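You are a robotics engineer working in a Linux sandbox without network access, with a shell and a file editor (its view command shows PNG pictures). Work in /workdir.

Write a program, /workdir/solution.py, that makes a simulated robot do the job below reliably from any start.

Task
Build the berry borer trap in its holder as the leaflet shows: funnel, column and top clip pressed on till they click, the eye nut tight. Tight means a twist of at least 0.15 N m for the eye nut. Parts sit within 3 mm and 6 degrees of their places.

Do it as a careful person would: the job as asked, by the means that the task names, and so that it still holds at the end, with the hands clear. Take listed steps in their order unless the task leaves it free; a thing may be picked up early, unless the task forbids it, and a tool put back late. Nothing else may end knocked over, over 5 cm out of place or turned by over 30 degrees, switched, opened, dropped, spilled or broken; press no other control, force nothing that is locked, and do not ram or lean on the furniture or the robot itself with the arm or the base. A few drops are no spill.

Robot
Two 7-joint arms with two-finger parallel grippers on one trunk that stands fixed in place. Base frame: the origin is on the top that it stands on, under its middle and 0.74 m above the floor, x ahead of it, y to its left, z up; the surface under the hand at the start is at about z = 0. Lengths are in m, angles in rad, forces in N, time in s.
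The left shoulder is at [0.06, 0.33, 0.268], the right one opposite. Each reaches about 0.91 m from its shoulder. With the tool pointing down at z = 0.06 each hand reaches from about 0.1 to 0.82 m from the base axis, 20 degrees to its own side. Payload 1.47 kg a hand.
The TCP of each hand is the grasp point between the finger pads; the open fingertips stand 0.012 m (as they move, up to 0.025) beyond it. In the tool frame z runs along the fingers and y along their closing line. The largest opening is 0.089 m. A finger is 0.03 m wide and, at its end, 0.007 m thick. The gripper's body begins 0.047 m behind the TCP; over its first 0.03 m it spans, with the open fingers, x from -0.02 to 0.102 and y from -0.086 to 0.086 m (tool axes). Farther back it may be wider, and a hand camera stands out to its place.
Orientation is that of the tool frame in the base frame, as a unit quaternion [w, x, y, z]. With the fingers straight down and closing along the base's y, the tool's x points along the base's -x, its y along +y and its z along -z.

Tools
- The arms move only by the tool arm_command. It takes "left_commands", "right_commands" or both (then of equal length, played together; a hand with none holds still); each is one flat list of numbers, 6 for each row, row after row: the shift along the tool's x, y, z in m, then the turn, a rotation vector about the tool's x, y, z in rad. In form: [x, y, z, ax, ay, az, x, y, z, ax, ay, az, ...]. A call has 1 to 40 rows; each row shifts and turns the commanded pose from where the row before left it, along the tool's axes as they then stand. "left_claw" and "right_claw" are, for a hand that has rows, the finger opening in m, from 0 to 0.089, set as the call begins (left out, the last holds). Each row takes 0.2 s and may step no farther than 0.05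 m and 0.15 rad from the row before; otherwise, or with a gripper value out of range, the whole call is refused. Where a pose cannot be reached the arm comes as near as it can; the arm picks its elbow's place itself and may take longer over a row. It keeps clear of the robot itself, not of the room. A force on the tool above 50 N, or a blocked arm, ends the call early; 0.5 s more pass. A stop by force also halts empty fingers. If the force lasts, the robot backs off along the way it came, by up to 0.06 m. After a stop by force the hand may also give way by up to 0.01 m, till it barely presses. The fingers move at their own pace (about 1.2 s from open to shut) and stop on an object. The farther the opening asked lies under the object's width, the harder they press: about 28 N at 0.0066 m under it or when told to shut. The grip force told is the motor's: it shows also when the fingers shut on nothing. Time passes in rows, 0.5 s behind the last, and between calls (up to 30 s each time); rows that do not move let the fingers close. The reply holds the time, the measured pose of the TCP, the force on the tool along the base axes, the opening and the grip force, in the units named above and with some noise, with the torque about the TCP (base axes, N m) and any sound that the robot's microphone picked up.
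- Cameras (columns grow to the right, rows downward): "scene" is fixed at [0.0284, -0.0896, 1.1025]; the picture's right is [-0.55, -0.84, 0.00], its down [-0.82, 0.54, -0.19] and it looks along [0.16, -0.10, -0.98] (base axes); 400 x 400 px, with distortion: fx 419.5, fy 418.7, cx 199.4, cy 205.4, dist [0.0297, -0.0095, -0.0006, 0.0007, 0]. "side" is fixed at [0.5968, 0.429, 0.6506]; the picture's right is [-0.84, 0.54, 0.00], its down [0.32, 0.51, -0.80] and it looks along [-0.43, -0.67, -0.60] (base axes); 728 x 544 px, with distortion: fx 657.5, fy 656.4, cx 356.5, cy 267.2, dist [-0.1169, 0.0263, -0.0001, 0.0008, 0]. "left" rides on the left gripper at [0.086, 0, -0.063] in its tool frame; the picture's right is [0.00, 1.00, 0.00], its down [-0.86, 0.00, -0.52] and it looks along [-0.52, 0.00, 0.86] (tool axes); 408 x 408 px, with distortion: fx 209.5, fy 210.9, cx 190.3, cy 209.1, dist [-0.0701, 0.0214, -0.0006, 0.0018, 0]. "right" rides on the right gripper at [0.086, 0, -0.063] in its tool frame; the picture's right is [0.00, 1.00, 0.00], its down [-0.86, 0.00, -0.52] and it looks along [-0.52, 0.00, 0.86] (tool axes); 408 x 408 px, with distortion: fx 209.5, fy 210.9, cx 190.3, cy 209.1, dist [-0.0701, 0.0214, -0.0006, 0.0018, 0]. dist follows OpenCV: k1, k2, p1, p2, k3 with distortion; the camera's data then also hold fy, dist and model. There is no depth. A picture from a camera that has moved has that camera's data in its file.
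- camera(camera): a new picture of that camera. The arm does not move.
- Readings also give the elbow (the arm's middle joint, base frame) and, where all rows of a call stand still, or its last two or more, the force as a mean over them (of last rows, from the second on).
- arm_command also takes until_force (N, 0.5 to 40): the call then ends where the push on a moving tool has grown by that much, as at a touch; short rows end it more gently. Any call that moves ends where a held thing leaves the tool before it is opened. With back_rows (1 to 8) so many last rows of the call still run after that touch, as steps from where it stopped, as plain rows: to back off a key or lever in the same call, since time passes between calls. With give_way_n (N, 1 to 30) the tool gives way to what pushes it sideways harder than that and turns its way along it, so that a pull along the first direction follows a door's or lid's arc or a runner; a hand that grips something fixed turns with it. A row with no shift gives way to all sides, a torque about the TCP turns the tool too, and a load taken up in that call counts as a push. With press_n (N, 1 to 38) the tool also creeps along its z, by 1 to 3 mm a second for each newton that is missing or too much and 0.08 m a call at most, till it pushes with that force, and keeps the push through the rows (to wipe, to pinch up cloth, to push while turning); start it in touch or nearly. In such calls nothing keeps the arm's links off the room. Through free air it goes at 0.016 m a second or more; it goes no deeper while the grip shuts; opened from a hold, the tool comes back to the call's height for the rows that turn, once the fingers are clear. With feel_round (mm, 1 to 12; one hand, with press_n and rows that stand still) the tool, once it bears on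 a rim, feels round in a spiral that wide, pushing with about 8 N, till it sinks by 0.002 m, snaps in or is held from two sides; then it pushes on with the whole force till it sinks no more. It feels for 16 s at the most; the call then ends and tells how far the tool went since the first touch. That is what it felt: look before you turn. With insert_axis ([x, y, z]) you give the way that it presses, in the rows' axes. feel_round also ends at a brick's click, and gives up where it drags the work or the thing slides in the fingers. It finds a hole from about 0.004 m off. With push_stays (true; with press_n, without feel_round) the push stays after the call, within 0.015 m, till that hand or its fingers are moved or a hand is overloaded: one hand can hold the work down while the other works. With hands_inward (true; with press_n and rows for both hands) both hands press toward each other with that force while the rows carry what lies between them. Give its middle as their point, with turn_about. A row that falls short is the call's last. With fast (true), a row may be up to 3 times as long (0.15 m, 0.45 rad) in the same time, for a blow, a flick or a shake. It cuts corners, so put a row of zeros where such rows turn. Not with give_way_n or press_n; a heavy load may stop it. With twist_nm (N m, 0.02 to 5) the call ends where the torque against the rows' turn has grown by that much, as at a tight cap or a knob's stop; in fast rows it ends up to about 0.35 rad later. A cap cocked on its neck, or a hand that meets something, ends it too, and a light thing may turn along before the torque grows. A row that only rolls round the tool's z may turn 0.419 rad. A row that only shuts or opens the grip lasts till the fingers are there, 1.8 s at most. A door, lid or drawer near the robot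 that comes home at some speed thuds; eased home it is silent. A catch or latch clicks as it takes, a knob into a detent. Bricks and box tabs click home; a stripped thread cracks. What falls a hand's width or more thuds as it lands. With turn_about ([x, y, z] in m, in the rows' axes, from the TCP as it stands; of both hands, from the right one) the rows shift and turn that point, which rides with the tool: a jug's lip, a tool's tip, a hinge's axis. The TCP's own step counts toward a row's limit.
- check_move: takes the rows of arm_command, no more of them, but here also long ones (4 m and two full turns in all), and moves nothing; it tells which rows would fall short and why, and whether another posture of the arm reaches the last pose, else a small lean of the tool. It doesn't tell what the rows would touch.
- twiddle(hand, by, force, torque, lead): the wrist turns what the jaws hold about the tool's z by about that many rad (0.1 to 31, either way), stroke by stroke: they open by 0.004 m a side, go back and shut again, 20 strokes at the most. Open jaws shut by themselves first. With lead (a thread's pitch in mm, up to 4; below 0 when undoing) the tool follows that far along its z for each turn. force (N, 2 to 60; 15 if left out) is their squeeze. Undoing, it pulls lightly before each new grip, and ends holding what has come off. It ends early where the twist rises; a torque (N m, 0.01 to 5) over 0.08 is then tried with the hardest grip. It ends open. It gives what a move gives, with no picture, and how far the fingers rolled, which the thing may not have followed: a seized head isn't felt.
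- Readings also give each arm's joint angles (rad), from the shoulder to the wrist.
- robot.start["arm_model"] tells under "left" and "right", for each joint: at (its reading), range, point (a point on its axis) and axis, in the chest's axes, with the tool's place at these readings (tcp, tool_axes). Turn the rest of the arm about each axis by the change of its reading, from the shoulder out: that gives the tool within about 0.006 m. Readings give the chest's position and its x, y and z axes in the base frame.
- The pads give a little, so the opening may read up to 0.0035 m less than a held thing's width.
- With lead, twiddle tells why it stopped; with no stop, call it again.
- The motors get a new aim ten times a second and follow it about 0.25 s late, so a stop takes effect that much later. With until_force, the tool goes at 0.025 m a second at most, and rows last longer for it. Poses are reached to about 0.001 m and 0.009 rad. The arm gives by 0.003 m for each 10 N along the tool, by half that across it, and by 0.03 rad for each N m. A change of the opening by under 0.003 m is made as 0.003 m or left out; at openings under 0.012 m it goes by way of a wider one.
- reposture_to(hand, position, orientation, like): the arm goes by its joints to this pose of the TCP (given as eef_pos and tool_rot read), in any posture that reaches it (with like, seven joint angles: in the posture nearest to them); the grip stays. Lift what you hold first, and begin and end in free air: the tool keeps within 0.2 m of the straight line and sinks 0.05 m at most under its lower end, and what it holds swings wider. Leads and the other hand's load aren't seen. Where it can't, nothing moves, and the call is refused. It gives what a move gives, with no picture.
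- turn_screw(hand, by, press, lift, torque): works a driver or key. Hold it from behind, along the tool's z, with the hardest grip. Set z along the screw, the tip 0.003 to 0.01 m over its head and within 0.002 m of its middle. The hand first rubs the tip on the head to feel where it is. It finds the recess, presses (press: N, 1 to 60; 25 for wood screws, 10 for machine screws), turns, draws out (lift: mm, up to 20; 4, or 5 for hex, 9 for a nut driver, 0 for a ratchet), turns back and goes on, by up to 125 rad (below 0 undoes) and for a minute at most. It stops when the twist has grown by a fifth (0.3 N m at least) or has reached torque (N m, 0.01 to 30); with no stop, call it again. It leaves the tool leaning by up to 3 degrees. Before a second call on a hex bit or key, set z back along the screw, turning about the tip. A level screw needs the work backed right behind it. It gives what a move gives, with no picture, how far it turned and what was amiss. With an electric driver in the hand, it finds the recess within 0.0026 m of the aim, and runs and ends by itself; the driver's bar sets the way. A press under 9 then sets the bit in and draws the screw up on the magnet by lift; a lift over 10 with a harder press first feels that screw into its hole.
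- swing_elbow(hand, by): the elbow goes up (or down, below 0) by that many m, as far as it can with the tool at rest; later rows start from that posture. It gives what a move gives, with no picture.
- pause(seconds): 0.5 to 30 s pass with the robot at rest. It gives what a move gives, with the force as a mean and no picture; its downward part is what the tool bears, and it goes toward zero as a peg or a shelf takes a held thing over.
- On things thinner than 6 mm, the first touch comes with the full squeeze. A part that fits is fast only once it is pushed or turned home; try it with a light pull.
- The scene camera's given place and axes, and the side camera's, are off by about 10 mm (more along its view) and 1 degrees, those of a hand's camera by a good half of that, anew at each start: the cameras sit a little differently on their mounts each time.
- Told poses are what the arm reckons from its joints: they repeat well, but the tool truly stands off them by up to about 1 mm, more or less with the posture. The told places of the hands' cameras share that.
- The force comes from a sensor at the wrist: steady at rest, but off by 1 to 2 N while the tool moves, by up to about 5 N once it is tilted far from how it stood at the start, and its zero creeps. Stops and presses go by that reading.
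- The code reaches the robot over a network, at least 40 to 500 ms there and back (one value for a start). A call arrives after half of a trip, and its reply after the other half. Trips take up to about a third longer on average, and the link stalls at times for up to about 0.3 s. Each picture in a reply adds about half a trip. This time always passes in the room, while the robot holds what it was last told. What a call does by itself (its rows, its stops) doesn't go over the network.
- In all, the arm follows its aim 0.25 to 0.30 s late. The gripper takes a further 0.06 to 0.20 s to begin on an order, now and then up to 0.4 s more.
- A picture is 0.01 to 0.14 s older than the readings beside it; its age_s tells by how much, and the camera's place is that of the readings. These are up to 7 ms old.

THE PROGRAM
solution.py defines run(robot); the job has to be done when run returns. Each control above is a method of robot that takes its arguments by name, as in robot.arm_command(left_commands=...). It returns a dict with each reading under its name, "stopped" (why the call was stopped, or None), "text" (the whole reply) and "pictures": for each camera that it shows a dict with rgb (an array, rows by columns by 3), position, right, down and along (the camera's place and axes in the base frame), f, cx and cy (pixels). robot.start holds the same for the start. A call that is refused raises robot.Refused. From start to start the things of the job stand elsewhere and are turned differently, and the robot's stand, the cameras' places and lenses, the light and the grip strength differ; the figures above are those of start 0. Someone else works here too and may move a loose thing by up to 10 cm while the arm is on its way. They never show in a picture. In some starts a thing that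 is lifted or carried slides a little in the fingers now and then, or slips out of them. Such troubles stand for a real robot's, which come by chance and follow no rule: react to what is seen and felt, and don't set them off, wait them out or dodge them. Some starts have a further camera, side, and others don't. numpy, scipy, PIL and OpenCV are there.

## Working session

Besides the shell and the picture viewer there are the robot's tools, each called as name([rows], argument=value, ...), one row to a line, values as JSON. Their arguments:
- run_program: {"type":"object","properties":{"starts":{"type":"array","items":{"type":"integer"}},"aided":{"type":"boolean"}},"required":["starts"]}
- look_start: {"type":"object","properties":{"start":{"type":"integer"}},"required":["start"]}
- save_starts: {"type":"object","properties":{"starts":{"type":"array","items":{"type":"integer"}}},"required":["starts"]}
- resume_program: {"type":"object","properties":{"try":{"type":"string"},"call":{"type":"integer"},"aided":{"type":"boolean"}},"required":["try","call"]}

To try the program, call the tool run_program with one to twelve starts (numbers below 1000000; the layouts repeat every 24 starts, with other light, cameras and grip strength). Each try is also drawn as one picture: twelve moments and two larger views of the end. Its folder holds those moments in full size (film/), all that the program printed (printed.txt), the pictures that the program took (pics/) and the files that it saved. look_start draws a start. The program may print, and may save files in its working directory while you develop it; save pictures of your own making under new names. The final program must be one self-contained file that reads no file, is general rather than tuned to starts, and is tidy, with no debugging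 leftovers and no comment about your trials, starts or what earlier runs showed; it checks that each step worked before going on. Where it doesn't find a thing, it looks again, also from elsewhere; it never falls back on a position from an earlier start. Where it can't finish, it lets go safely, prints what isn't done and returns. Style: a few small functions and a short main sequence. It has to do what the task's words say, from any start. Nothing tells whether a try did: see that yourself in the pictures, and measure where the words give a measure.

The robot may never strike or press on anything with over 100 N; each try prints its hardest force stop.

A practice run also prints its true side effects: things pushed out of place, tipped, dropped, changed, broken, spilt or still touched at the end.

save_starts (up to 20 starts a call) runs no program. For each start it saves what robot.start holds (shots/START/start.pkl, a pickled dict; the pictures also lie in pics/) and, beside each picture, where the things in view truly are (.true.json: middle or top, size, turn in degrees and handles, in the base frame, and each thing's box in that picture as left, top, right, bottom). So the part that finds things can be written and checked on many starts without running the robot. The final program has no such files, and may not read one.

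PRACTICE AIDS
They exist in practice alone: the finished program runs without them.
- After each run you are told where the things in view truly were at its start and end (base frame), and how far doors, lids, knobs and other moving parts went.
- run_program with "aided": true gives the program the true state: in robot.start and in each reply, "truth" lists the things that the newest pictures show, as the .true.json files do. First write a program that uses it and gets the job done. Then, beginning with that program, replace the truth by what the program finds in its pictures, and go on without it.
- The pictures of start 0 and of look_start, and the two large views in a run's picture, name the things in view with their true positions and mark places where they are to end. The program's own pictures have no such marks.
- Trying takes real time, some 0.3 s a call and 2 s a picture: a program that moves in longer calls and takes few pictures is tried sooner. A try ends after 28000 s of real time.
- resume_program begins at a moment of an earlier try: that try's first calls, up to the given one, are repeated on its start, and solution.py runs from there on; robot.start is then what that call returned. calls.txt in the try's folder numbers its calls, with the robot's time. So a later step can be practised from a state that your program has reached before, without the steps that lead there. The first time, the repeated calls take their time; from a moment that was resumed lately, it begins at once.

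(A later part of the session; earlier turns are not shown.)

```bash
cd /workdir; cat src/f_cell.py; ls runs | tail -15; cat tmp/ed.py
```

```text
# ---------------------------------------------------------------- the work cell

class Cell:
    """The robot and what is known of its surroundings."""

    def __init__(self, robot):
        self.robot, self.state, self.sounds = robot, dict(robot.start), []
        self.random = np.random.default_rng(0)
        self.arms = [Arm(self, "left"), Arm(self, "right")]
        self.room = [Thing(BENCH, np.eye(4)), Thing(BEHIND, shift(y=0.63)), Thing(BEHIND, shift(y=-0.63))]
        self.things = [Thing(MAST, np.eye(4))]  # all whose place is known
        self.trap = []  # the holder and the parts that are set
        self.slots = []  # the vanes' places in the rack

    def call(self, control, **arguments):
        reply = getattr(self.robot, control)(**arguments)
        self.state.update(reply)
        self.sounds += [line for line in reply["text"].splitlines() if line.startswith("heard")]
        return reply

    def heard(self, sound):
        return any(sound in line for line in self.sounds)

    def obstacles(self, but=None):
        return self.room + besides(but, self.things)

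    def carrier(self, part):
        return next((arm for arm in self.arms if arm.load is part), None)

    def lose(self, part, why="is not where it was"):
        """Give up what is known of a part's place, so that it is sought anew."""
        for arm in self.arms:
            if arm.load is part:
                arm.load = None
        self.things.remove(part)
        raise Trouble(f"the {part.name} {why}")

    def look_at(self, target, distance, elevation, shunned=(), arms=None, beside=None):
        """A new picture of a point, if one can be had: from about so far and high, across the shunned directions."""
        choices = np.array(list(itertools.product(np.arange(16) * PI / 8, elevation + np.array([0, -0.22, 0.22]),
                                                  distance * np.array([1, 1.25, 1.55]), np.arange(4) * PI / 2)))
        cameras = np.array([pose(target) @ spin(Z, azimuth) @ spin(X, PI / 2 + high) @ shift(z=-far) @ spin(Z, roll)
                            @ spin(X, -0.15) for azimuth, high, far, roll in choices])
        ways, sights = (cameras @ inv(CAMERA))[:, None], cameras[:, :3, 3] - target
        lines = np.insert(target + np.linspace(0.4, 1, 10)[:, None] * sights[:, None], 3, 0.015, axis=2)
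        cosines = [unit(sights[:, :2]) @ unit(direction[:2] + 1e-9) for direction in shunned]
        costs = (2 * np.abs(choices[:, 1] - elevation) + 2 * (choices[:, 2] / distance - 1)
                 + sum(2 * cosine ** 2 + 2 * (cosine > 0.85) for cosine in cosines)
                 + 4 * (room_among(lines, self.things) < 0)
                 + (0 if beside is None else 4 * (room_between(lines, beside) < 0)))
        plans = []
        for arm in arms or self.arms:
            own = costs + 0.5 * (1 - ways[:, 0, :3, 2] @ unit(target - arm.chain.points[1] - 0.3 * Z))
            plans.append((0 if arms else arm.reach(ways, arm.tool_balls(), self.obstacles(), own)[1].min(), arm, own))
        for _, arm, own in sorted(plans, key=FIRST):
            if arm.go_to_any(ways, own, beside) is not None:
                return [arm.look()]
        return []

    def look_round(self, target, distance, elevation):
        """New pictures of a point from three sides, less what is known in them."""
        views = []
        for _ in range(3):
            views += self.look_at(target, distance, elevation, [view.eye - target for view in views])
        return [view.without(self.things) for view in views]

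    def seek(self, thing, places=()):
        """Look for a thing round where it was, then all over the bench; whatever may be it is looked at closely."""
        kind, last, views = thing.kind, thing.middle * [1, 1, 0], []
        stations = [np.array([x, y, 0]) for x in (0.15, 0.5) for y in (-0.55, -0.18, 0.2)]
        alike = [other for other in self.things if other.kind.berth or other.kind.colour is kind.colour]
        hiding = [apply(other.pose @ turn, np.array([25, 25, 55]) * MM)
                  for other in alike if other.kind is FUNNEL for turn in spins(4)]
        for rounds, station in enumerate([last] + sorted(stations, key=lambda station: np.linalg.norm(station - last))):
            views += self.look_round(station, 0.32, 1.1)
            spots = [*likely_spots(kind, np.arange(0.01, 0.24, 0.02), views, alike)[:2],
                     *likely_spots(kind, [0.01], views, self.things)[:2 + rounds]]
            for where in (spots[:1], spots[1:], hiding):
                rating, found = best_sighting(kind, places, where, views, self.things)
                if rating > 0.1:
                    views += self.look_round(found.middle, 0.15 + kind.shape.radius, 0.9)
                    rating, found = best_sighting(kind, places, [found.middle], views, self.things)
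                    if rating > max(0.26 - 0.02 * rounds, PLAUSIBLE):
                        thing.pose = found.pose
                        self.things.append(thing)
                        return thing
        raise Trouble(f"the {thing.name} is nowhere to be seen")

    def find(self, kind, views):
        """Find a thing that stands in its usual way in some pictures, else seek it."""
        best = 0.0, Thing(kind, shift(0.35, -0.15))
        for result in usual_sightings(kind, views, self.things):
            best = max(best, result, key=FIRST)
            if best[0] > SURE:
                self.things.append(best[1])
                return best[1]
        return self.seek(best[1], [best[1].pose])

    def panorama(self, first_roll):
        """Pictures all round from high over the middle of the bench."""
        views = []
        for arm in self.arms:
            arm.glide(shift(z=0.4 - arm.tool[2, 3]) @ arm.aim)
        for roll, arm in itertools.product(spin(Z, first_roll) @ spins(4), self.arms):
            station = shift(0.32, 0.62 * arm.chain.points[0, 1], 0.4) @ roll @ DOWN
            arm.go_to_any(station[None, None], beside=arm.other.body())
            views.append(arm.look())
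        for arm in self.arms:
            arm.camera.balance(views)
        return views

    def find_leaflet(self, views):
        """Add panoramas to the views till they show the leaflet, which faces the robot."""
        for first_roll in (0.3, 1.1, 0.7):
            views += self.panorama(first_roll)
            for rating, leaflet in usual_sightings(LEAFLET, views, self.things):
                facing = leaflet.middle @ leaflet.pose[:3, 1] > 0.1
                if rating > PLAUSIBLE and facing and np.linalg.norm(leaflet.middle) < 0.8:
                    self.things.append(leaflet)
                    return leaflet
        raise Trouble("the leaflet is nowhere to be seen")

    def place_wall(self, leaflet):
        """A wall stands behind the leaflet; its posts can be behind a shoulder only on the side where it passes."""
        back = leaflet.pose[:3, 1]
        depth = max(leaflet.middle @ back + 0.13, *(arm.chain.points[0] @ back + 0.17 for arm in self.arms))
        self.room = [thing for thing in self.room if thing.kind is not BEHIND or thing.middle @ back > 0]
        self.room.append(Thing(WALL, pose(depth * back, leaflet.pose[:3, :3])))

    def adjust(self, views, things, reaches):
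        """Fit things on the bench and the cameras' mounts together."""
        slacks = [Slack(*ON_BENCH, pose(thing.middle), [thing]) for thing in things]
        fit(views, things, slacks + list(dict.fromkeys(view.camera for view in views)), self.things, reaches)

    def calibrate(self, arm, holder, views):
        """Find how a camera sits: add close pictures of the holder to the views, and fit them from many guesses."""
        for _ in range(2):
            views += self.look_at(holder.middle, 0.2, 1.0, [views[-1].eye - holder.middle], [arm])
        own, best = arm.camera.own(views), (0, np.zeros(6), holder.pose)
        for holder.pose in [holder.pose] * 16:
            arm.camera.found = best[1] + 0.7 * self.random.normal(size=6)
            self.adjust(own, [holder], (14, 14, 10, 10, 7, 7, 4, 4, 2.5, 1.5))
            best = max(best, (agreement(holder, own, self.things)[0], arm.camera.found, holder.pose), key=FIRST)
        _, arm.camera.found, holder.pose = best
        for view in own:
            view.drift.found = np.zeros(6)

    def find_vanes(self, views):
        """Find the four vanes, as one row that may at first be seen a slot off, and their rack."""
        row = self.find(ROW, views)
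        self.things.remove(row)
        rows = [sighting(ROW, row.pose @ shift(y=k * SLOT_PITCH), views, self.things) for k in range(-2, 3)]
        _, row = max(rows, key=FIRST)
        self.slots = [row.pose @ slot for slot in SLOTS]
        vanes = [Thing(VANE, slot) for slot in self.slots]
        racks = [Thing(RACK, row.pose @ shift(y=side * SLOT_PITCH / 2)) for side in (-1, 1)]
        self.things += vanes + [max(racks, key=lambda rack: agreement(rack, views, self.things + vanes)[0])]
        return vanes

    def survey(self, kinds):
        """Find the leaflet and the holder, calibrate the cameras, and find the parts."""
        views, clutter = [], Thing(CLUTTER, np.eye(4))
        self.room.append(clutter)
        leaflet = self.find_leaflet(views)
        self.place_wall(leaflet)
        clutter.pose = shift(-0.3, 0, -0.19)
        holder = self.find(HOLDER, views)
        self.trap = [holder]
        for arm in self.arms:
            self.calibrate(arm, holder, views)
        search(leaflet, views, self.things, pose(leaflet.middle), 0.025, 0.07, ON_BENCH)
        vanes = self.find_vanes(views)
        parts = [self.find(kind, views) for kind in kinds]
        self.adjust(views, [holder] + parts, (2.5, 2.5, 1.5, 1.5))
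        self.room.remove(clutter)
        return parts + vanes

    def see_again(self, part, views):
        """Fit a loose part to close pictures; tells whether it is there."""
        turn = PI if 0.2 < lean_of(part.pose) < PI - 0.2 else PI / max(part.kind.symmetry, 4)
        return search(part, views, self.things, pose(part.middle), 10 * MM, turn, ON_BENCH, 1.15) > PLAUSIBLE

    def trap_slacks(self):
        """The jar has play in the holder, and each part may sit a little off with all that it bears."""
        return [Slack(*((0.6 * MM, (0.5, 0.5, 1.5)) if thing.kind is JAR else (0.3 * MM, 0.2)), thing.pose,
                      self.trap[i:] if thing.kind in (JAR, FUNNEL, COLUMN, CLIP) else [thing])
                for i, thing in enumerate(self.trap) if i]

    def see_load(self, arm, views):
        """Measure where a held part is against the trap, wherever it has slid; tells whether it was seen."""
        part = arm.load
        frame = pose(part.middle, (arm.tool @ spin(X, PI / 2))[:3, :3])
        fit(views, self.trap, self.trap_slacks(), self.things)
        rating = search(part, views, self.things, frame, 22 * MM, 0.7, IN_HAND, 1.15)
        if part.kind.rolls:
            rating = search(part, views, self.things, part.pose, 0, PI / part.kind.symmetry, (MM, (1, 1, 15)), 1.03)
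        if rating < PLAUSIBLE:
            part.pose = arm.tool @ arm.hold
            return False
        fit(views, self.trap + [part], self.trap_slacks() + [Slack(*narrowed(IN_HAND), frame, [part])], self.things)
        arm.hold = inv(arm.tool) @ part.pose
        return True
065_start420
066_start420
067_start420
068_start420
068_start424
068_start425
068_start426
068_start427
068_start428
068_start429
068_start430
068_start431
068_start432
068_start433
068_start434
def sub(p,a,b):
    s=open(p).read(); assert s.count(a)==1,(p,a,s.count(a)); open(p,'w').write(s.replace(a,b))
def between_(p,a,b,new):
    s=open(p).read(); assert s.count(a)==1,(p,a,s.count(a)); i=s.index(a); j=s.index(b,i+1) if b else len(s); open(p,'w').write(s[:i]+new+s[j:])
A,B,C,D,E,F,G=['/workdir/src/'+f for f in 'a_poses.py b_shapes.py c_things.py d_sight.py e_arms.py f_cell.py g_job.py'.split()]
```

```bash
cd /workdir/runs/068_start427; ls; cat printed.txt | head -40; grep -n "no hold\|hand_over\|grasp" trace.txt | head -50
```

```text
calls.txt
case000.pkl
case001.pkl
case002.pkl
case003.pkl
case004.pkl
case005.pkl
case006.pkl
case007.pkl
case008.pkl
case009.pkl
case010.pkl
case011.pkl
case012.pkl
case013.pkl
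case014.pkl
case015.pkl
case016.pkl
case017.pkl
case018.pkl
case019.pkl
case020.pkl
case021.pkl
case022.pkl
case023.pkl
case024.pkl
case025.pkl
case026.pkl
case027.pkl
case028.pkl
case029.pkl
case030.pkl
case031.pkl
case032.pkl
case033.pkl
case034.pkl
case035.pkl
case036.pkl
case037.pkl
case038.pkl
case039.pkl
case040.pkl
case041.pkl
case042.pkl
case043.pkl
case044.pkl
case045.pkl
case046.pkl
case047.pkl
case048.pkl
case049.pkl
case050.pkl
case051.pkl
case052.pkl
case053.pkl
case054.pkl
case055.pkl
film
film.png
legs.txt
pics
printed.txt
snap00.pkl
snap01.pkl
snap02.pkl
snap03.pkl
snap04.pkl
snap05.pkl
snap06.pkl
snap07.pkl
snap08.pkl
snap09.pkl
snap10.pkl
snap11.pkl
snapend.pkl
solution.py
trace.txt
the right hand got no hold of the column
the right hand got no hold of the column
the right hand got no hold of the column
the right hand got no hold of the column
the right hand got no hold of the column
the right hand got no hold of the eye nut
64:49 arm_co R pick>grasp>grasp>move {'rows': '1:[-0.3, 0.0, 13.8][0.0, 0.0, -0.1]'} t123 p[422.1, -217.3, 114.6] w64.1 F[-0.2, -0.2, 0.3] 
65:50 arm_co R pick>grasp>grasp>touch {'until_force': 6, 'rows': '12:[-0.0, 0.2, 56.0][-0.1, 0.0, -0.1]'} t126 p[423.1, -216.8, 58.6] w64.1 F[-0.2, -0.2, 0.2] 
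66:51 arm_co R pick>grasp>grasp>open {'right_claw': 0.0} t128 p[423.2, -216.8, 58.6] w49.9 F[0.0, -0.1, 0.5] 
97:77 arm_co L pick>grasp>grasp>move {'rows': '1:[0.0, 0.4, 14.1][-0.0, -0.0, -0.2]'} t172 p[140.8, -88.3, 142.5] w27.3 F[-0.3, -0.1, -0.1] 
98:78 arm_co L pick>grasp>grasp>touch {'until_force': 6, 'rows': '12:[-0.0, 0.2, 55.9][-0.1, 0.0, 0.0]'} t175 p[140.4, -89.2, 86.7] w27.3 F[0.2, 0.3, 0.4] 
99:79 arm_co L pick>grasp>grasp>open {'left_claw': 0.0} t176 p[140.2, -89.1, 86.6] w12.8 F[0.3, 0.1, 0.2] 
128:103 arm_co R pick>grasp>grasp>move {'rows': '1:[0.4, -0.6, 14.0][-0.0, 0.0, 0.0]'} t222 p[70.6, 126.6, 132.0] w30.4 F[0.1, -0.2, 0.5] 
129:104 arm_co R pick>grasp>grasp>touch {'until_force': 6, 'rows': '12:[0.2, 0.1, 55.9][-0.0, 0.0, 0.0]'} t225 p[70.2, 125.9, 75.8] w30.4 F[0.0, -0.4, 0.3] 
130:105 arm_co R pick>grasp>grasp>open {'right_claw': 0.0} t226 p[70.2, 125.8, 75.8] w17.1 F[-0.1, -0.5, 0.6] 
165:136 arm_co L pick>grasp>grasp>move {'rows': '1:[0.2, 0.3, 14.0][0.0, 0.0, 0.0]'} t288 p[487.4, -110.2, 89.0] w49.6 F[-0.1, 0.2, 0.2] 
166:137 arm_co L pick>grasp>grasp>touch {'until_force': 6, 'rows': '12:[0.1, -0.1, 56.3][0.0, 0.0, 0.0]'} t291 p[487.5, -110.0, 31.6] w49.6 F[0.1, 0.0, 0.0] 
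167:138 arm_co L pick>grasp>grasp>open {'left_claw': 0.0} t293 p[487.5, -110.1, 32.0] w36.0 F[-0.1, 0.0, 0.0] 
169:140 repost L present>hand_over>go  t298 p[475.9, -80.4, 235.8] w36.0 F[3.4, -0.6, 0.6] 
170:141 repost R present>hand_over>go  t301 p[482.5, -163.9, 250.6] w0.0 F[-0.6, -0.2, -0.1] 
171:142 arm_co R present>hand_over>open {'right_claw': 0.05} t302 p[483.1, -164.0, 250.5] w49.9 F[-0.7, -0.2, -0.1] 
172:143 camera R present>hand_over>look  
173:144 camera L present>hand_over>look  
175:145 arm_co R present>hand_over>grasp>grasp>move {'rows': '1:[0.2, 0.6, 13.7][0.3, -0.1, -0.3]'} t304 p[482.9, -151.3, 247.2] w49.9 F[-0.7, 0.0, -0.2] 
176:146 arm_co R present>hand_over>grasp>grasp>touch {'until_force': 6, 'rows': '12:[0.0, -0.0, 56.1][0.0, -0.1, 0.1]'} t307 p[485.4, -117.2, 237.3] w49.9 F[-0.5, -1.0, 0.1] stopped in row 10 (right hand): the force on the tool changed by as much as was asked (hand on the other arm); the commanded pose now lies on the row's line, as far along as the tool got
177:147 arm_co R present>hand_over>grasp>grasp {'rows': '2:[0.2, 0.5, -49.1][0.1, 0.1, 0.1]'} t308 p[481.5, -164.1, 250.7] w49.9 F[-0.5, -0.1, -0.4] 
178:!! the right hand got no hold of the column
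179:148 repost L present>hand_over>go  t312 p[324.5, -7.2, 275.0] w36.0 F[3.5, -1.0, 0.5] 
180:149 repost R present>hand_over>go  t313 p[354.6, -77.7, 311.8] w49.9 F[-0.3, -0.3, -0.1] 
181:150 camera R present>hand_over>look  
182:151 camera L present>hand_over>look  
184:152 arm_co R present>hand_over>grasp>grasp>move {'rows': '1:[0.5, 0.0, 13.6][0.3, -0.0, 0.3]'} t315 p[352.2, -67.2, 304.1] w49.9 F[-0.4, -0.2, 0.2] 
185:153 arm_co R present>hand_over>grasp>grasp>touch {'until_force': 6, 'rows': '12:[0.1, 0.0, 56.1][0.0, 0.1, -0.0]'} t318 p[344.7, -39.3, 285.5] w50.5 F[-0.4, -1.1, 0.8] stopped in row 10 (right hand): the force on the tool changed by as much as was asked (hand on the other arm); the commanded pose now lies on the row's line, as far along as the tool got
186:154 arm_co R present>hand_over>grasp>grasp {'rows': '2:[-0.0, 0.8, -48.2][0.2, 0.2, -0.0]'} t319 p[354.2, -78.3, 312.2] w49.9 F[-0.8, 0.0, -0.3] 
187:!! the right hand got no hold of the column
188:155 repost R present>hand_over>go_to_any>make_room>retire>go  t322 p[271.8, -542.4, 350.5] w49.9 F[0.5, -0.3, 0.2] 
189:156 repost L present>hand_over>go  t324 p[409.1, -0.8, 289.8] w36.0 F[4.7, -1.4, 0.6] 
190:157 repost R present>hand_over>go  t326 p[432.0, -53.4, 352.6] w49.9 F[0.0, 0.0, 0.1] 
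191:158 camera R present>hand_over>look  
192:159 camera L present>hand_over>look  
194:160 arm_co R present>hand_over>grasp>grasp>move {'rows': '1:[0.2, -0.6, 14.0][-0.4, -0.1, -0.3]'} t328 p[431.0, -44.6, 341.5] w49.9 F[-0.3, -0.3, 0.3] 
195:161 arm_co R present>hand_over>grasp>grasp>touch {'until_force': 6, 'rows': '12:[0.2, -0.1, 55.9][0.1, -0.0, -0.0]'} t331 p[427.0, -24.4, 314.0] w50.5 F[-0.3, -0.8, 1.1] stopped in row 10 (right hand): the force on the tool changed by as much as was asked (hand on the other arm); the commanded pose now lies on the row's line, as far along as the tool got
196:162 arm_co R present>hand_over>grasp>grasp {'rows': '2:[0.1, 0.3, -48.7][0.3, 0.0, -0.1]'} t332 p[432.2, -54.5, 352.5] w49.9 F[0.1, -0.2, 0.1] 
197:!! the right hand got no hold of the column
198:163 repost L present>hand_over>go  t335 p[397.0, 38.5, 211.0] w36.0 F[4.6, -1.8, 0.8] 
199:164 repost R present>hand_over>go  t337 p[410.4, -34.3, 253.6] w49.9 F[-0.1, 0.0, -0.2] 
200:165 camera R present>hand_over>look  
201:166 camera L present>hand_over>look  
203:167 arm_co R present>hand_over>grasp>grasp>move {'rows': '1:[-0.3, -0.1, 13.8][0.1, 0.1, -0.0]'} t338 p[411.0, -22.5, 246.1] w49.9 F[-0.3, -0.2, 0.1] 
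204:168 arm_co R present>hand_over>grasp>grasp>touch {'until_force': 6, 'rows': '12:[0.0, 0.0, 55.9][0.1, 0.0, -0.0]'} t341 p[411.6, 3.3, 229.3] w49.9 F[-0.3, 0.0, 0.1] stopped in row 9 (right hand): the force on the tool changed by as much as was asked (hand on the other arm); the commanded pose now lies on the row's line, as far along as the tool got
205:169 arm_co R present>hand_over>grasp>grasp {'rows': '2:[0.6, 0.8, -45.0][-0.0, -0.1, 0.2]'} t342 p[409.3, -34.2, 253.8] w49.9 F[0.0, -0.2, 0.1] 
206:!! the right hand got no hold of the column
207:170 repost L present>hand_over>go  t344 p[330.5, 52.1, 224.8] w36.0 F[5.0, -1.5, 1.1] 
208:171 repost L present>hand_over>go  t347 p[239.0, -50.6, 202.1] w36.0 F[3.4, -0.8, 1.1] 
209:172 repost R present>hand_over>go  t348 p[256.7, -119.6, 249.6] w49.9 F[-0.1, -0.1, 0.2] 
210:173 camera R present>hand_over>look  
```

```bash
cd /workdir; cat src/c_things.py; sed -n 1,123p src/b_shapes.py
```

```text
# ---------------------------------------------------------------- the gripper

WIDEST = 89 * MM
AJAR = 14 * MM  # how much wider than a thing the fingers open


def tip_depth(width):
    """How far the fingertips stand beyond the TCP at this opening."""
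    return np.sqrt(0.055 ** 2 - (width / 2 - 0.009) ** 2) - 0.030


def hand_balls(width):
    """Balls (x, y, z, radius) that cover the gripper at each opening, in the tool frame; the last two, its camera."""
    width = np.asarray(width)
    finger = [(x, 3.5, -z, 3.5) for x in (-11.5, -4, 4, 11.5) for z in (3.5, 11, 19)]
    finger += [(x, 8, -z, 8) for x in (-7, 7) for z in (28, 40)] + [(0, 12, -52, 16), (0, 24, -70, 16)]
    finger = np.array(finger) * MM + np.stack([0 * width, width / 2, tip_depth(width), 0 * width], -1)[..., None, :]
    body = np.array([(0, y * side, z, r) for side in (1, -1) for y, z, r in ((20, -68, 24), (22, -95, 36))]
                    + [(0, 0, -130, 50), (-40, 0, -85, 28), (58, 0, -88, 14), (91, 0, -70, 22)]) * MM
    return np.concatenate([finger, finger * [1, -1, 1, 1], np.broadcast_to(body, np.shape(width) + body.shape)], -2)


def working_hand(width):
    """Balls that cover the gripper as it shuts on a width, or lets go."""
    return np.concatenate([hand_balls(width)[..., :-8, :], hand_balls(width + AJAR)], -2)


def carried(poses, balls):
    """Balls given in a frame, at each pose of that frame."""
    centres = balls[..., :3] @ np.swapaxes(poses[..., :3, :3], -1, -2) + poses[..., None, :3, 3]
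    return np.concatenate([centres, np.broadcast_to(balls[..., 3:], centres.shape[:-1] + (1,))], -1)


def room_between(balls, others):
    """The least distance between two sets of balls, for each row of them."""
    if others.ndim == 2:
        distances = cdist(others[:, :3], balls[..., :3].reshape(-1, 3)) - others[:, 3:]
        return (distances.min(0).reshape(balls.shape[:-1]) - balls[..., 3]).min(-1)
    offsets = balls[..., None, :3] - others[..., None, :, :3]
    return (np.sqrt(np.einsum("...i,...i", offsets, offsets)) - balls[..., 3:] - others[..., None, :, 3]).min((-1, -2))


def room_among(balls, things, enough=0.05):
    """The least distance between a set of balls and some things, for each row of balls."""
    rows = balls.reshape(-1, *balls.shape[-2:])
    least = np.full(len(rows), enough)
    for thing in things:
        bulk, reach, open_rows = thing.kind.bulk, rows[..., 3] + thing.kind.berth, least > -0.01
        apart = cdist(apply(thing.pose, bulk.middle[None]), rows.reshape(-1, 4)[:, :3])
        room = apart.reshape(reach.shape) - bulk.radius - reach
        for distance in (bulk.box_distance, bulk.distance):
            near = (room < least[:, None]) & open_rows[:, None]
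            if near.any():
                room[near] = np.maximum(room[near], distance(apply(inv(thing.pose), rows[near][:, :3])) - reach[near])
        np.minimum(least, room.min(1), out=least, where=open_rows)
    return least.reshape(balls.shape[:-2])


# ---------------------------------------------------------------- the things of the job

# A grip: the tool's pose in the thing's frame, and so on. In a rough one the thing may settle anyhow.
GRIP = np.dtype([("tool", float, (4, 4)), ("width", float), ("cost", float), ("rough", bool)])


@dataclass(eq=False)
class Kind:
    """A kind of thing, in its own frame: z up from its foot."""
    name: str
    shape: Shape
    colour: list = None
    symmetry: int = 4  # how many turns about z look alike
    tilts: tuple = ((0, 0),)  # the ways it can lie, the usual one first: degrees about z, then degrees of tipping
    pinches: tuple = ()  # where fingers can hold it: (x, z, closing axis, width, bite, cost), in mm
    rolls: bool = False  # whether it can roll about z between the fingers
    reversible: bool = False  # whether it looks much the same end for end
    berth: float = 0.0  # how much wider the arms keep from it
    bulk: Shape = None  # what the arms keep from, where that is more than what is seen

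    def __post_init__(self):
        self.bulk = self.bulk or self.shape

    @cached_property
    def rests(self):
        """Its poses at rest on the bench, with its middle over the origin."""
        turns = [spin(X, tip * DEG) @ spin(Z, about * DEG) @ pose(-self.shape.middle) for about, tip in self.tilts]
        return [shift(z=-apply(turn, self.bulk.corners)[:, 2].min()) @ turn for turn in turns]

    @cached_property
    def grips(self):
        """Grips from all sides of each pinch that leave the rest of the thing untouched."""
        grips = []
        for x, z, axis, width, bite, cost in self.pinches:
            across = unit(np.cross(axis, -Z))
            straight = pose((x * MM, 0, z * MM), np.c_[across, axis, np.cross(across, axis)])
            for angle, flip, aside, share in itertools.product(range(0, 360, 15), spins(2), (0, -9, 9), (1, 0.55)):
                tip = straight @ spin(Y, angle * DEG) @ flip @ shift(aside * MM, 0, share * bite * MM)
                grips.append((tip @ shift(z=-tip_depth(width * MM)), width * MM,
                              cost + 0.04 * abs(aside) + 1.2 * (1 - share), False))
        grips = np.array(grips, GRIP)
        hands = [carried(grips["tool"] @ shift(z=-back), hand_balls(grips["width"] + wider))
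                 for back, wider in ((0, 2 * MM), (0, AJAR), (12 * MM, AJAR), (25 * MM, AJAR))]
        return grips[room_among(np.concatenate(hands, 1), [Thing(self, np.eye(4))], 2 * MM) > 0.2 * MM]


@dataclass(eq=False)
class Thing:
    kind: Kind
    pose: np.ndarray

    @property
    def middle(self):
        return apply(self.pose, self.kind.shape.middle)

    @property
    def name(self):
        return self.kind.name


def besides(thing, things):
    return [other for other in things if other is not thing]


# Colours against the bench's, as logarithms of brightness, red to green and yellow to blue:
# the mean and the spread of each shade, the most telling shade first.
WHITE = [((0.45, -0.1, -0.17), (0.45, 0.07, 0.08))]
BLACK = [((-0.6, -0.11, -0.2), (0.3, 0.07, 0.09)), ((-1.3, -0.06, -0.18), (0.35, 0.12, 0.11))]
STEEL = [((0.05, -0.18, -0.3), (0.45, 0.07, 0.1))]
GREEN = [((-0.3, -0.6, -0.05), (0.55, 0.22, 0.15))]
RED = [((-0.4, 0.85, 0.32), (0.5, 0.3, 0.2))]
YELLOW = [((-0.15, 0.07, 0.85), (0.5, 0.1, 0.3))]
WOOD = [((0.57, 0.015, 0.12), (0.22, 0.06, 0.07))]
DARK_WOOD = [((0.2, 0.15, 0.3), (0.3, 0.1, 0.13))]

HOLDER = Kind("holder", Shape(*tube(110, 51.6, (8, 33)), loft(SQUARE, (106, 0), (106, 8.1))), WOOD)
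RACK = Kind("rack", Shape(box((-35, 35), (-90, 90), (0, 20))), DARK_WOOD, symmetry=2)
LEAFLET = Kind(
    "leaflet", Shape(apply(shift(0, -0.0962, 0.003) @ spin(X, 60.7 * DEG), box((-210, 210), (0, 302), (-2, 0)))),
    WHITE, symmetry=1, berth=3 * MM,
    bulk=Shape(np.array([box((-210, 210), (-97, 97), (0, 0))[0], box((-210, 210), (50, 56), (267, 267))[0]])))
JAR = Kind(
    "catch jar", Shape(*tube(50, 44.6, (0, 62)), loft(SQUARE, (48, 0), (48, 4))),
    WHITE, reversible=True, tilts=((0, 0), (0, 90), (0, 180)),
    pinches=((0, 50, Y, 50, 14, 0), (0, 14, Y, 50, 14, 0.5)))
STRAINER = Kind(
    "lift strainer", Shape(*tube(42, 36, (0, 9)), loft(SQUARE, (40, 0), (40, 2)),
                           loft(ROUND, (6, 1), (6, 62)), loft(ROUND, (9, 61), (13, 63), (13, 76), (9, 78))),
    GREEN, rolls=True, tilts=((0, 0), (0, 102)),
    pinches=((0, 70, Y, 13, 8, 0), (0, 30, Y, 6, 10, 0.5), (0, 4.5, Y, 42, 8, 1)))
FUNNEL = Kind(
    "funnel", Shape(loft(SQUARE, (57, 0), (57, 14.4)), loft(DISC, (43, 14), (43, 23.6)),
                    loft(DISC, (43, 23.5), (134, 49.7)), loft(SQUARE, (26, 48), (26, 50)),
                    loft(SQUARE, (17, 49), (17, 66.4), (13.5, 68.2)),
                    *fourfold(box((0, 65.3), (-5, 5), (48.7, 50)), box((62.3, 65.3), (-4.8, 4.8), (49, 76)),
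                              box((52, 65.3), (1.8, 4.8), (49, 76)), box((52, 65.3), (-4.8, -1.8), (49, 76)))),
    RED, tilts=((0, 0), (0, 52), (0, 180)),
    pinches=((0, 60, Y, 17, 8.5, 0), (0, 7, Y, 57, 6, 0.5)))
COLUMN = Kind(
    "column", Shape(*tube(24, 18.4, (0, 85)),
                    *fourfold(box((11, 18), (1.85, 4.85), (0, 73)), box((11, 18), (-4.85, -1.85), (0, 73)))),
    BLACK, reversible=True, tilts=((0, 90), (45, 90), (0, 0), (0, 180)),
    pinches=((0, 60, Y, 36, 10, 0), (0, 42, Y, 36, 10, 0.3), (0, 18, Y, 36, 10, 0.5),
             (0, 60, unit(X + Y), 34, 10, 1), (0, 22, unit(X + Y), 34, 10, 1.3)))
VANE = Kind(
    "vane", Shape(box((-24.5, 24.5), (-1.5, 1.5), (0, 72))),
    RED, symmetry=2, tilts=((0, 90),),
    pinches=((0, 56, Y, 3, 12, 0), (0, 16, Y, 3, 12, 0.5), (0, 18, X, 49, 1.6, 1), (0, 54, X, 49, 1.6, 1)))
VIAL = Kind(
    "lure vial", Shape(loft(ROUND, (16, 0), (16, 42)), loft(ROUND, (14, 41), (14, 50.3), (10.6, 52))),
    YELLOW + WHITE, symmetry=12, reversible=True, tilts=((0, 0), (0, 90), (0, 180)),
    pinches=((0, 37, Y, 16, 7, 0), (0, 40, Y, 16, 4, 0.3), (0, 10, Y, 16, 7, 0.5)))
CLIP = Kind(
    "top clip", Shape(loft(SQUARE, (31, 0), (31, 33)), loft(ROUND, (6, 32), (6, 57)),
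                      *fourfold(box((0, 28), (-4, 4), (0, 3.5)))),
    WHITE, rolls=True, tilts=((0, 0), (0, 112), (45, 90)),
    pinches=((0, 22, Y, 31, 12, 0), (0, 48, Y, 6, 8, 0.8)))
ROOF = Kind(
    "rain roof", Shape(loft(DISC, (136, 0), (136, 3), (38, 20)), loft(ROUND, (30, 19), (30, 31))),
    GREEN, symmetry=12, tilts=((0, 0), (0, 152), (0, 180)),
    pinches=((0, 27, Y, 30, 5.5, 0), (62, 1.9, unit(X + 2.9 * Z), 6, 4, 1.5)))
NUT = Kind(
    "eye nut", Shape(loft(ROUND, (22, 0), (22, 13)), *hoop(11, 6, 24.2)),
    STEEL, symmetry=2, rolls=True, tilts=((0, 110), (0, 0)),
    pinches=((0, 26, Y, 6, 9, 0), *[(0, 7, unit(X + k * 0.18 * Y), 22, 7, 0.5 + k * k) for k in (0, 1, -1)]))

SLOT_PITCH = 36 * MM
SLOTS = [shift(0, (k - 1.5) * SLOT_PITCH, 4 * MM) for k in range(4)]
ROW = Kind("row of vanes", Shape(*[apply(slot, box((-24.5, 24.5), (-1.5, 1.5), (16, 72))) for slot in SLOTS]),
           RED, symmetry=2, bulk=RACK.shape)

BENCH = Kind("bench", Shape(box((-2000, 2000), (-2000, 2000), (-100, 0))))
BEHIND = Kind("whatever is behind a shoulder", Shape(box((-500, -170), (-270, 270), (0, 2000))))
CLUTTER = Kind("whatever is not yet found", Shape(box((250, 2000), (-2000, 2000), (0, 280))))
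WALL = Kind("wall", Shape(box((-2000, 2000), (0, 300), (0, 650))))
MAST = Kind("camera mast", Shape(loft(ROUND, (104, 0), (104, 50), (70, 88)), box((-118, 55), (-27, 27), (82, 108)),
                                 apply(shift(-0.02, 0, 0.1) @ spin(Y, -0.38), box((-25, 25), (-22, 22), (0, 900)))),
            berth=5 * MM)


# ---------------------------------------------------------------- solids

def polygon(corners):
    angles = np.arange(corners) * 2 * PI / corners
    return np.c_[np.cos(angles), np.sin(angles)] / 2


SQUARE, ROUND, DISC = np.array([[1, -1], [1, 1], [-1, 1], [-1, -1]]) / 2, polygon(24), polygon(48)


def loft(outline, *levels):
    """A convex solid: an outline, scaled and lifted by each (size, z) of levels. Sizes in mm."""
    return np.array([np.c_[outline * size, np.full(len(outline), z)] for size, z in levels]) * MM


def box(x, y, z):
    """A box between the given bounds, in mm."""
    return loft(SQUARE * [x[1] - x[0], y[1] - y[0]] + [sum(x) / 2, sum(y) / 2], (1, z[0]), (1, z[1]))


def fourfold(*solids):
    return [apply(turn, solid) for turn in spins(4) for solid in solids]


def tube(outer, inner, z):
    return fourfold(box((inner / 2, outer / 2), (-outer / 2, outer / 2), z))


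def hoop(radius, thickness, z):
    """A ring that stands in the x-z plane, as twelve straight pieces."""
    section = loft(polygon(12), (thickness, 0))[0] + radius * MM * X
    sections = [apply(shift(z=z * MM) @ spin(Y, -k * PI / 6), section) for k in range(13)]
    return [np.array(pair) for pair in zip(sections, sections[1:])]


def bounding_planes(solid):
    """The planes (normal, offset) of a solid's bottom, its sides and its top."""
    ahead = np.roll(solid, -1, 1)
    sides = np.cross(ahead[:-1] - solid[1:], ahead[1:] - solid[:-1]).reshape(-1, 3)
    caps = np.cross(solid[[0, -1], 1] - solid[[0, -1], 0], solid[[0, -1], 2] - solid[[0, -1], 1])
    normals = unit(np.vstack([-caps[0], sides, caps[1]]))
    return np.c_[normals, (normals @ solid.reshape(-1, 3).T).max(1)]


def edges_of(solid):
    """Each edge as (from, to, index of one face, index of the other)."""
    rings, corners = solid.shape[:2]

    def face(ring, corner):
        return min(1 + ring * corners + corner % corners, 1 + (rings - 1) * corners) if ring >= 0 else 0

    for ring, corner in itertools.product(range(rings), range(corners)):
        yield solid[ring, corner], solid[ring, (corner + 1) % corners], face(ring - 1, corner), face(ring, corner)
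        if ring < rings - 1:
            yield solid[ring, corner], solid[ring + 1, corner], face(ring, corner - 1), face(ring, corner)


class Shape:
    """A union of convex solids."""

    def __init__(self, *solids):
        self.solids = solids
        planes = [bounding_planes(solid) for solid in solids]
        self.normals, self.offsets = np.vstack(planes)[:, :3], np.vstack(planes)[:, 3]
        self.starts = np.cumsum([0] + [len(p) for p in planes[:-1]])
        self.corners = np.vstack([solid.reshape(-1, 3) for solid in solids])
        self.low, self.high = self.corners.min(0), self.corners.max(0)
        self.middle, self.radius = (self.low + self.high) / 2, np.linalg.norm(self.high - self.low) / 2

    def box_distance(self, points):
        x, y, z = outside = np.abs(points - self.middle).T - (self.high - self.middle)[:, None]
        return np.sqrt((np.maximum(outside, 0) ** 2).sum(0)) + np.minimum(np.maximum(x, np.maximum(y, z)), 0)

    def distance(self, points):
        """A close lower bound of each point's distance, below zero inside."""
        return np.maximum.reduceat(points @ self.normals.T - self.offsets, self.starts, axis=1).min(1)

    def hides(self, points, eye, margin):
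        """Whether the shape, grown by a margin, lies between each point and the eye."""
        rate = (eye - points) @ self.normals.T + 1e-12
        share = (self.offsets + margin - points @ self.normals.T) / rate
        enter = np.maximum.reduceat(np.where(rate < 0, share, 0), self.starts, axis=1)
        leave = np.minimum.reduceat(np.where(rate > 0, share, 1), self.starts, axis=1)
        return (np.maximum(enter, 0) < np.minimum(leave, 1)).any(1)

    @cached_property
    def edges(self):
        """Points along the free edges, each with its edge's direction and the normals of its two faces."""
        samples = []
        for solid, start in zip(self.solids, self.starts):
            for a, b, i, j in edges_of(solid):
                count = max(1, round(np.linalg.norm(b - a) / (1 * MM + self.radius / 40)))
                faces = self.normals[start + i], self.normals[start + j]
                samples += [(a + (b - a) * (k + 0.5) / count, unit(b - a), *faces) for k in range(count)]
        points, _, first, second = samples = np.array(samples).transpose(1, 0, 2)
        free = [self.distance(points + 0.2 * MM * (one - 0.4 * other)) > 0
                for one, other in ((first, second), (second, first))]
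        return samples[:, free[0] & free[1]]

    def outline(self, eye):
        """The edge points that show from the eye as a contour or a sharp crease, and their directions."""
        points, along, first, second = self.edges
        a, b = ((eye - points) * first).sum(1), ((eye - points) * second).sum(1)
        crease = (np.minimum(a, b) > 0) & ((first * second).sum(1) < 0.5)
        index = np.flatnonzero((a * b < 0) | crease)
        index = index[~self.hides(points[index], eye, -0.1 * MM)]
        return points[index], along[index]

    @cached_property
    def filling(self):
        """Points spread through the inside."""
        points = np.random.default_rng(0).uniform(self.low, self.high, (4000, 3))
        return points[self.distance(points) < 0][:60]

    @cached_property
    def balls(self):
        """Balls (x, y, z, radius) that cover the shape."""
        points = np.vstack([self.corners, self.edges[0]])
        cells = np.unique(np.floor((points - self.middle) / (0.3 * self.radius)), axis=0, return_inverse=True)[1]
        groups = [points[cells.ravel() == cell] for cell in range(cells.max() + 1)]
        return np.array([(*g.mean(0), np.linalg.norm(g - g.mean(0), axis=1).max()) for g in groups])
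```

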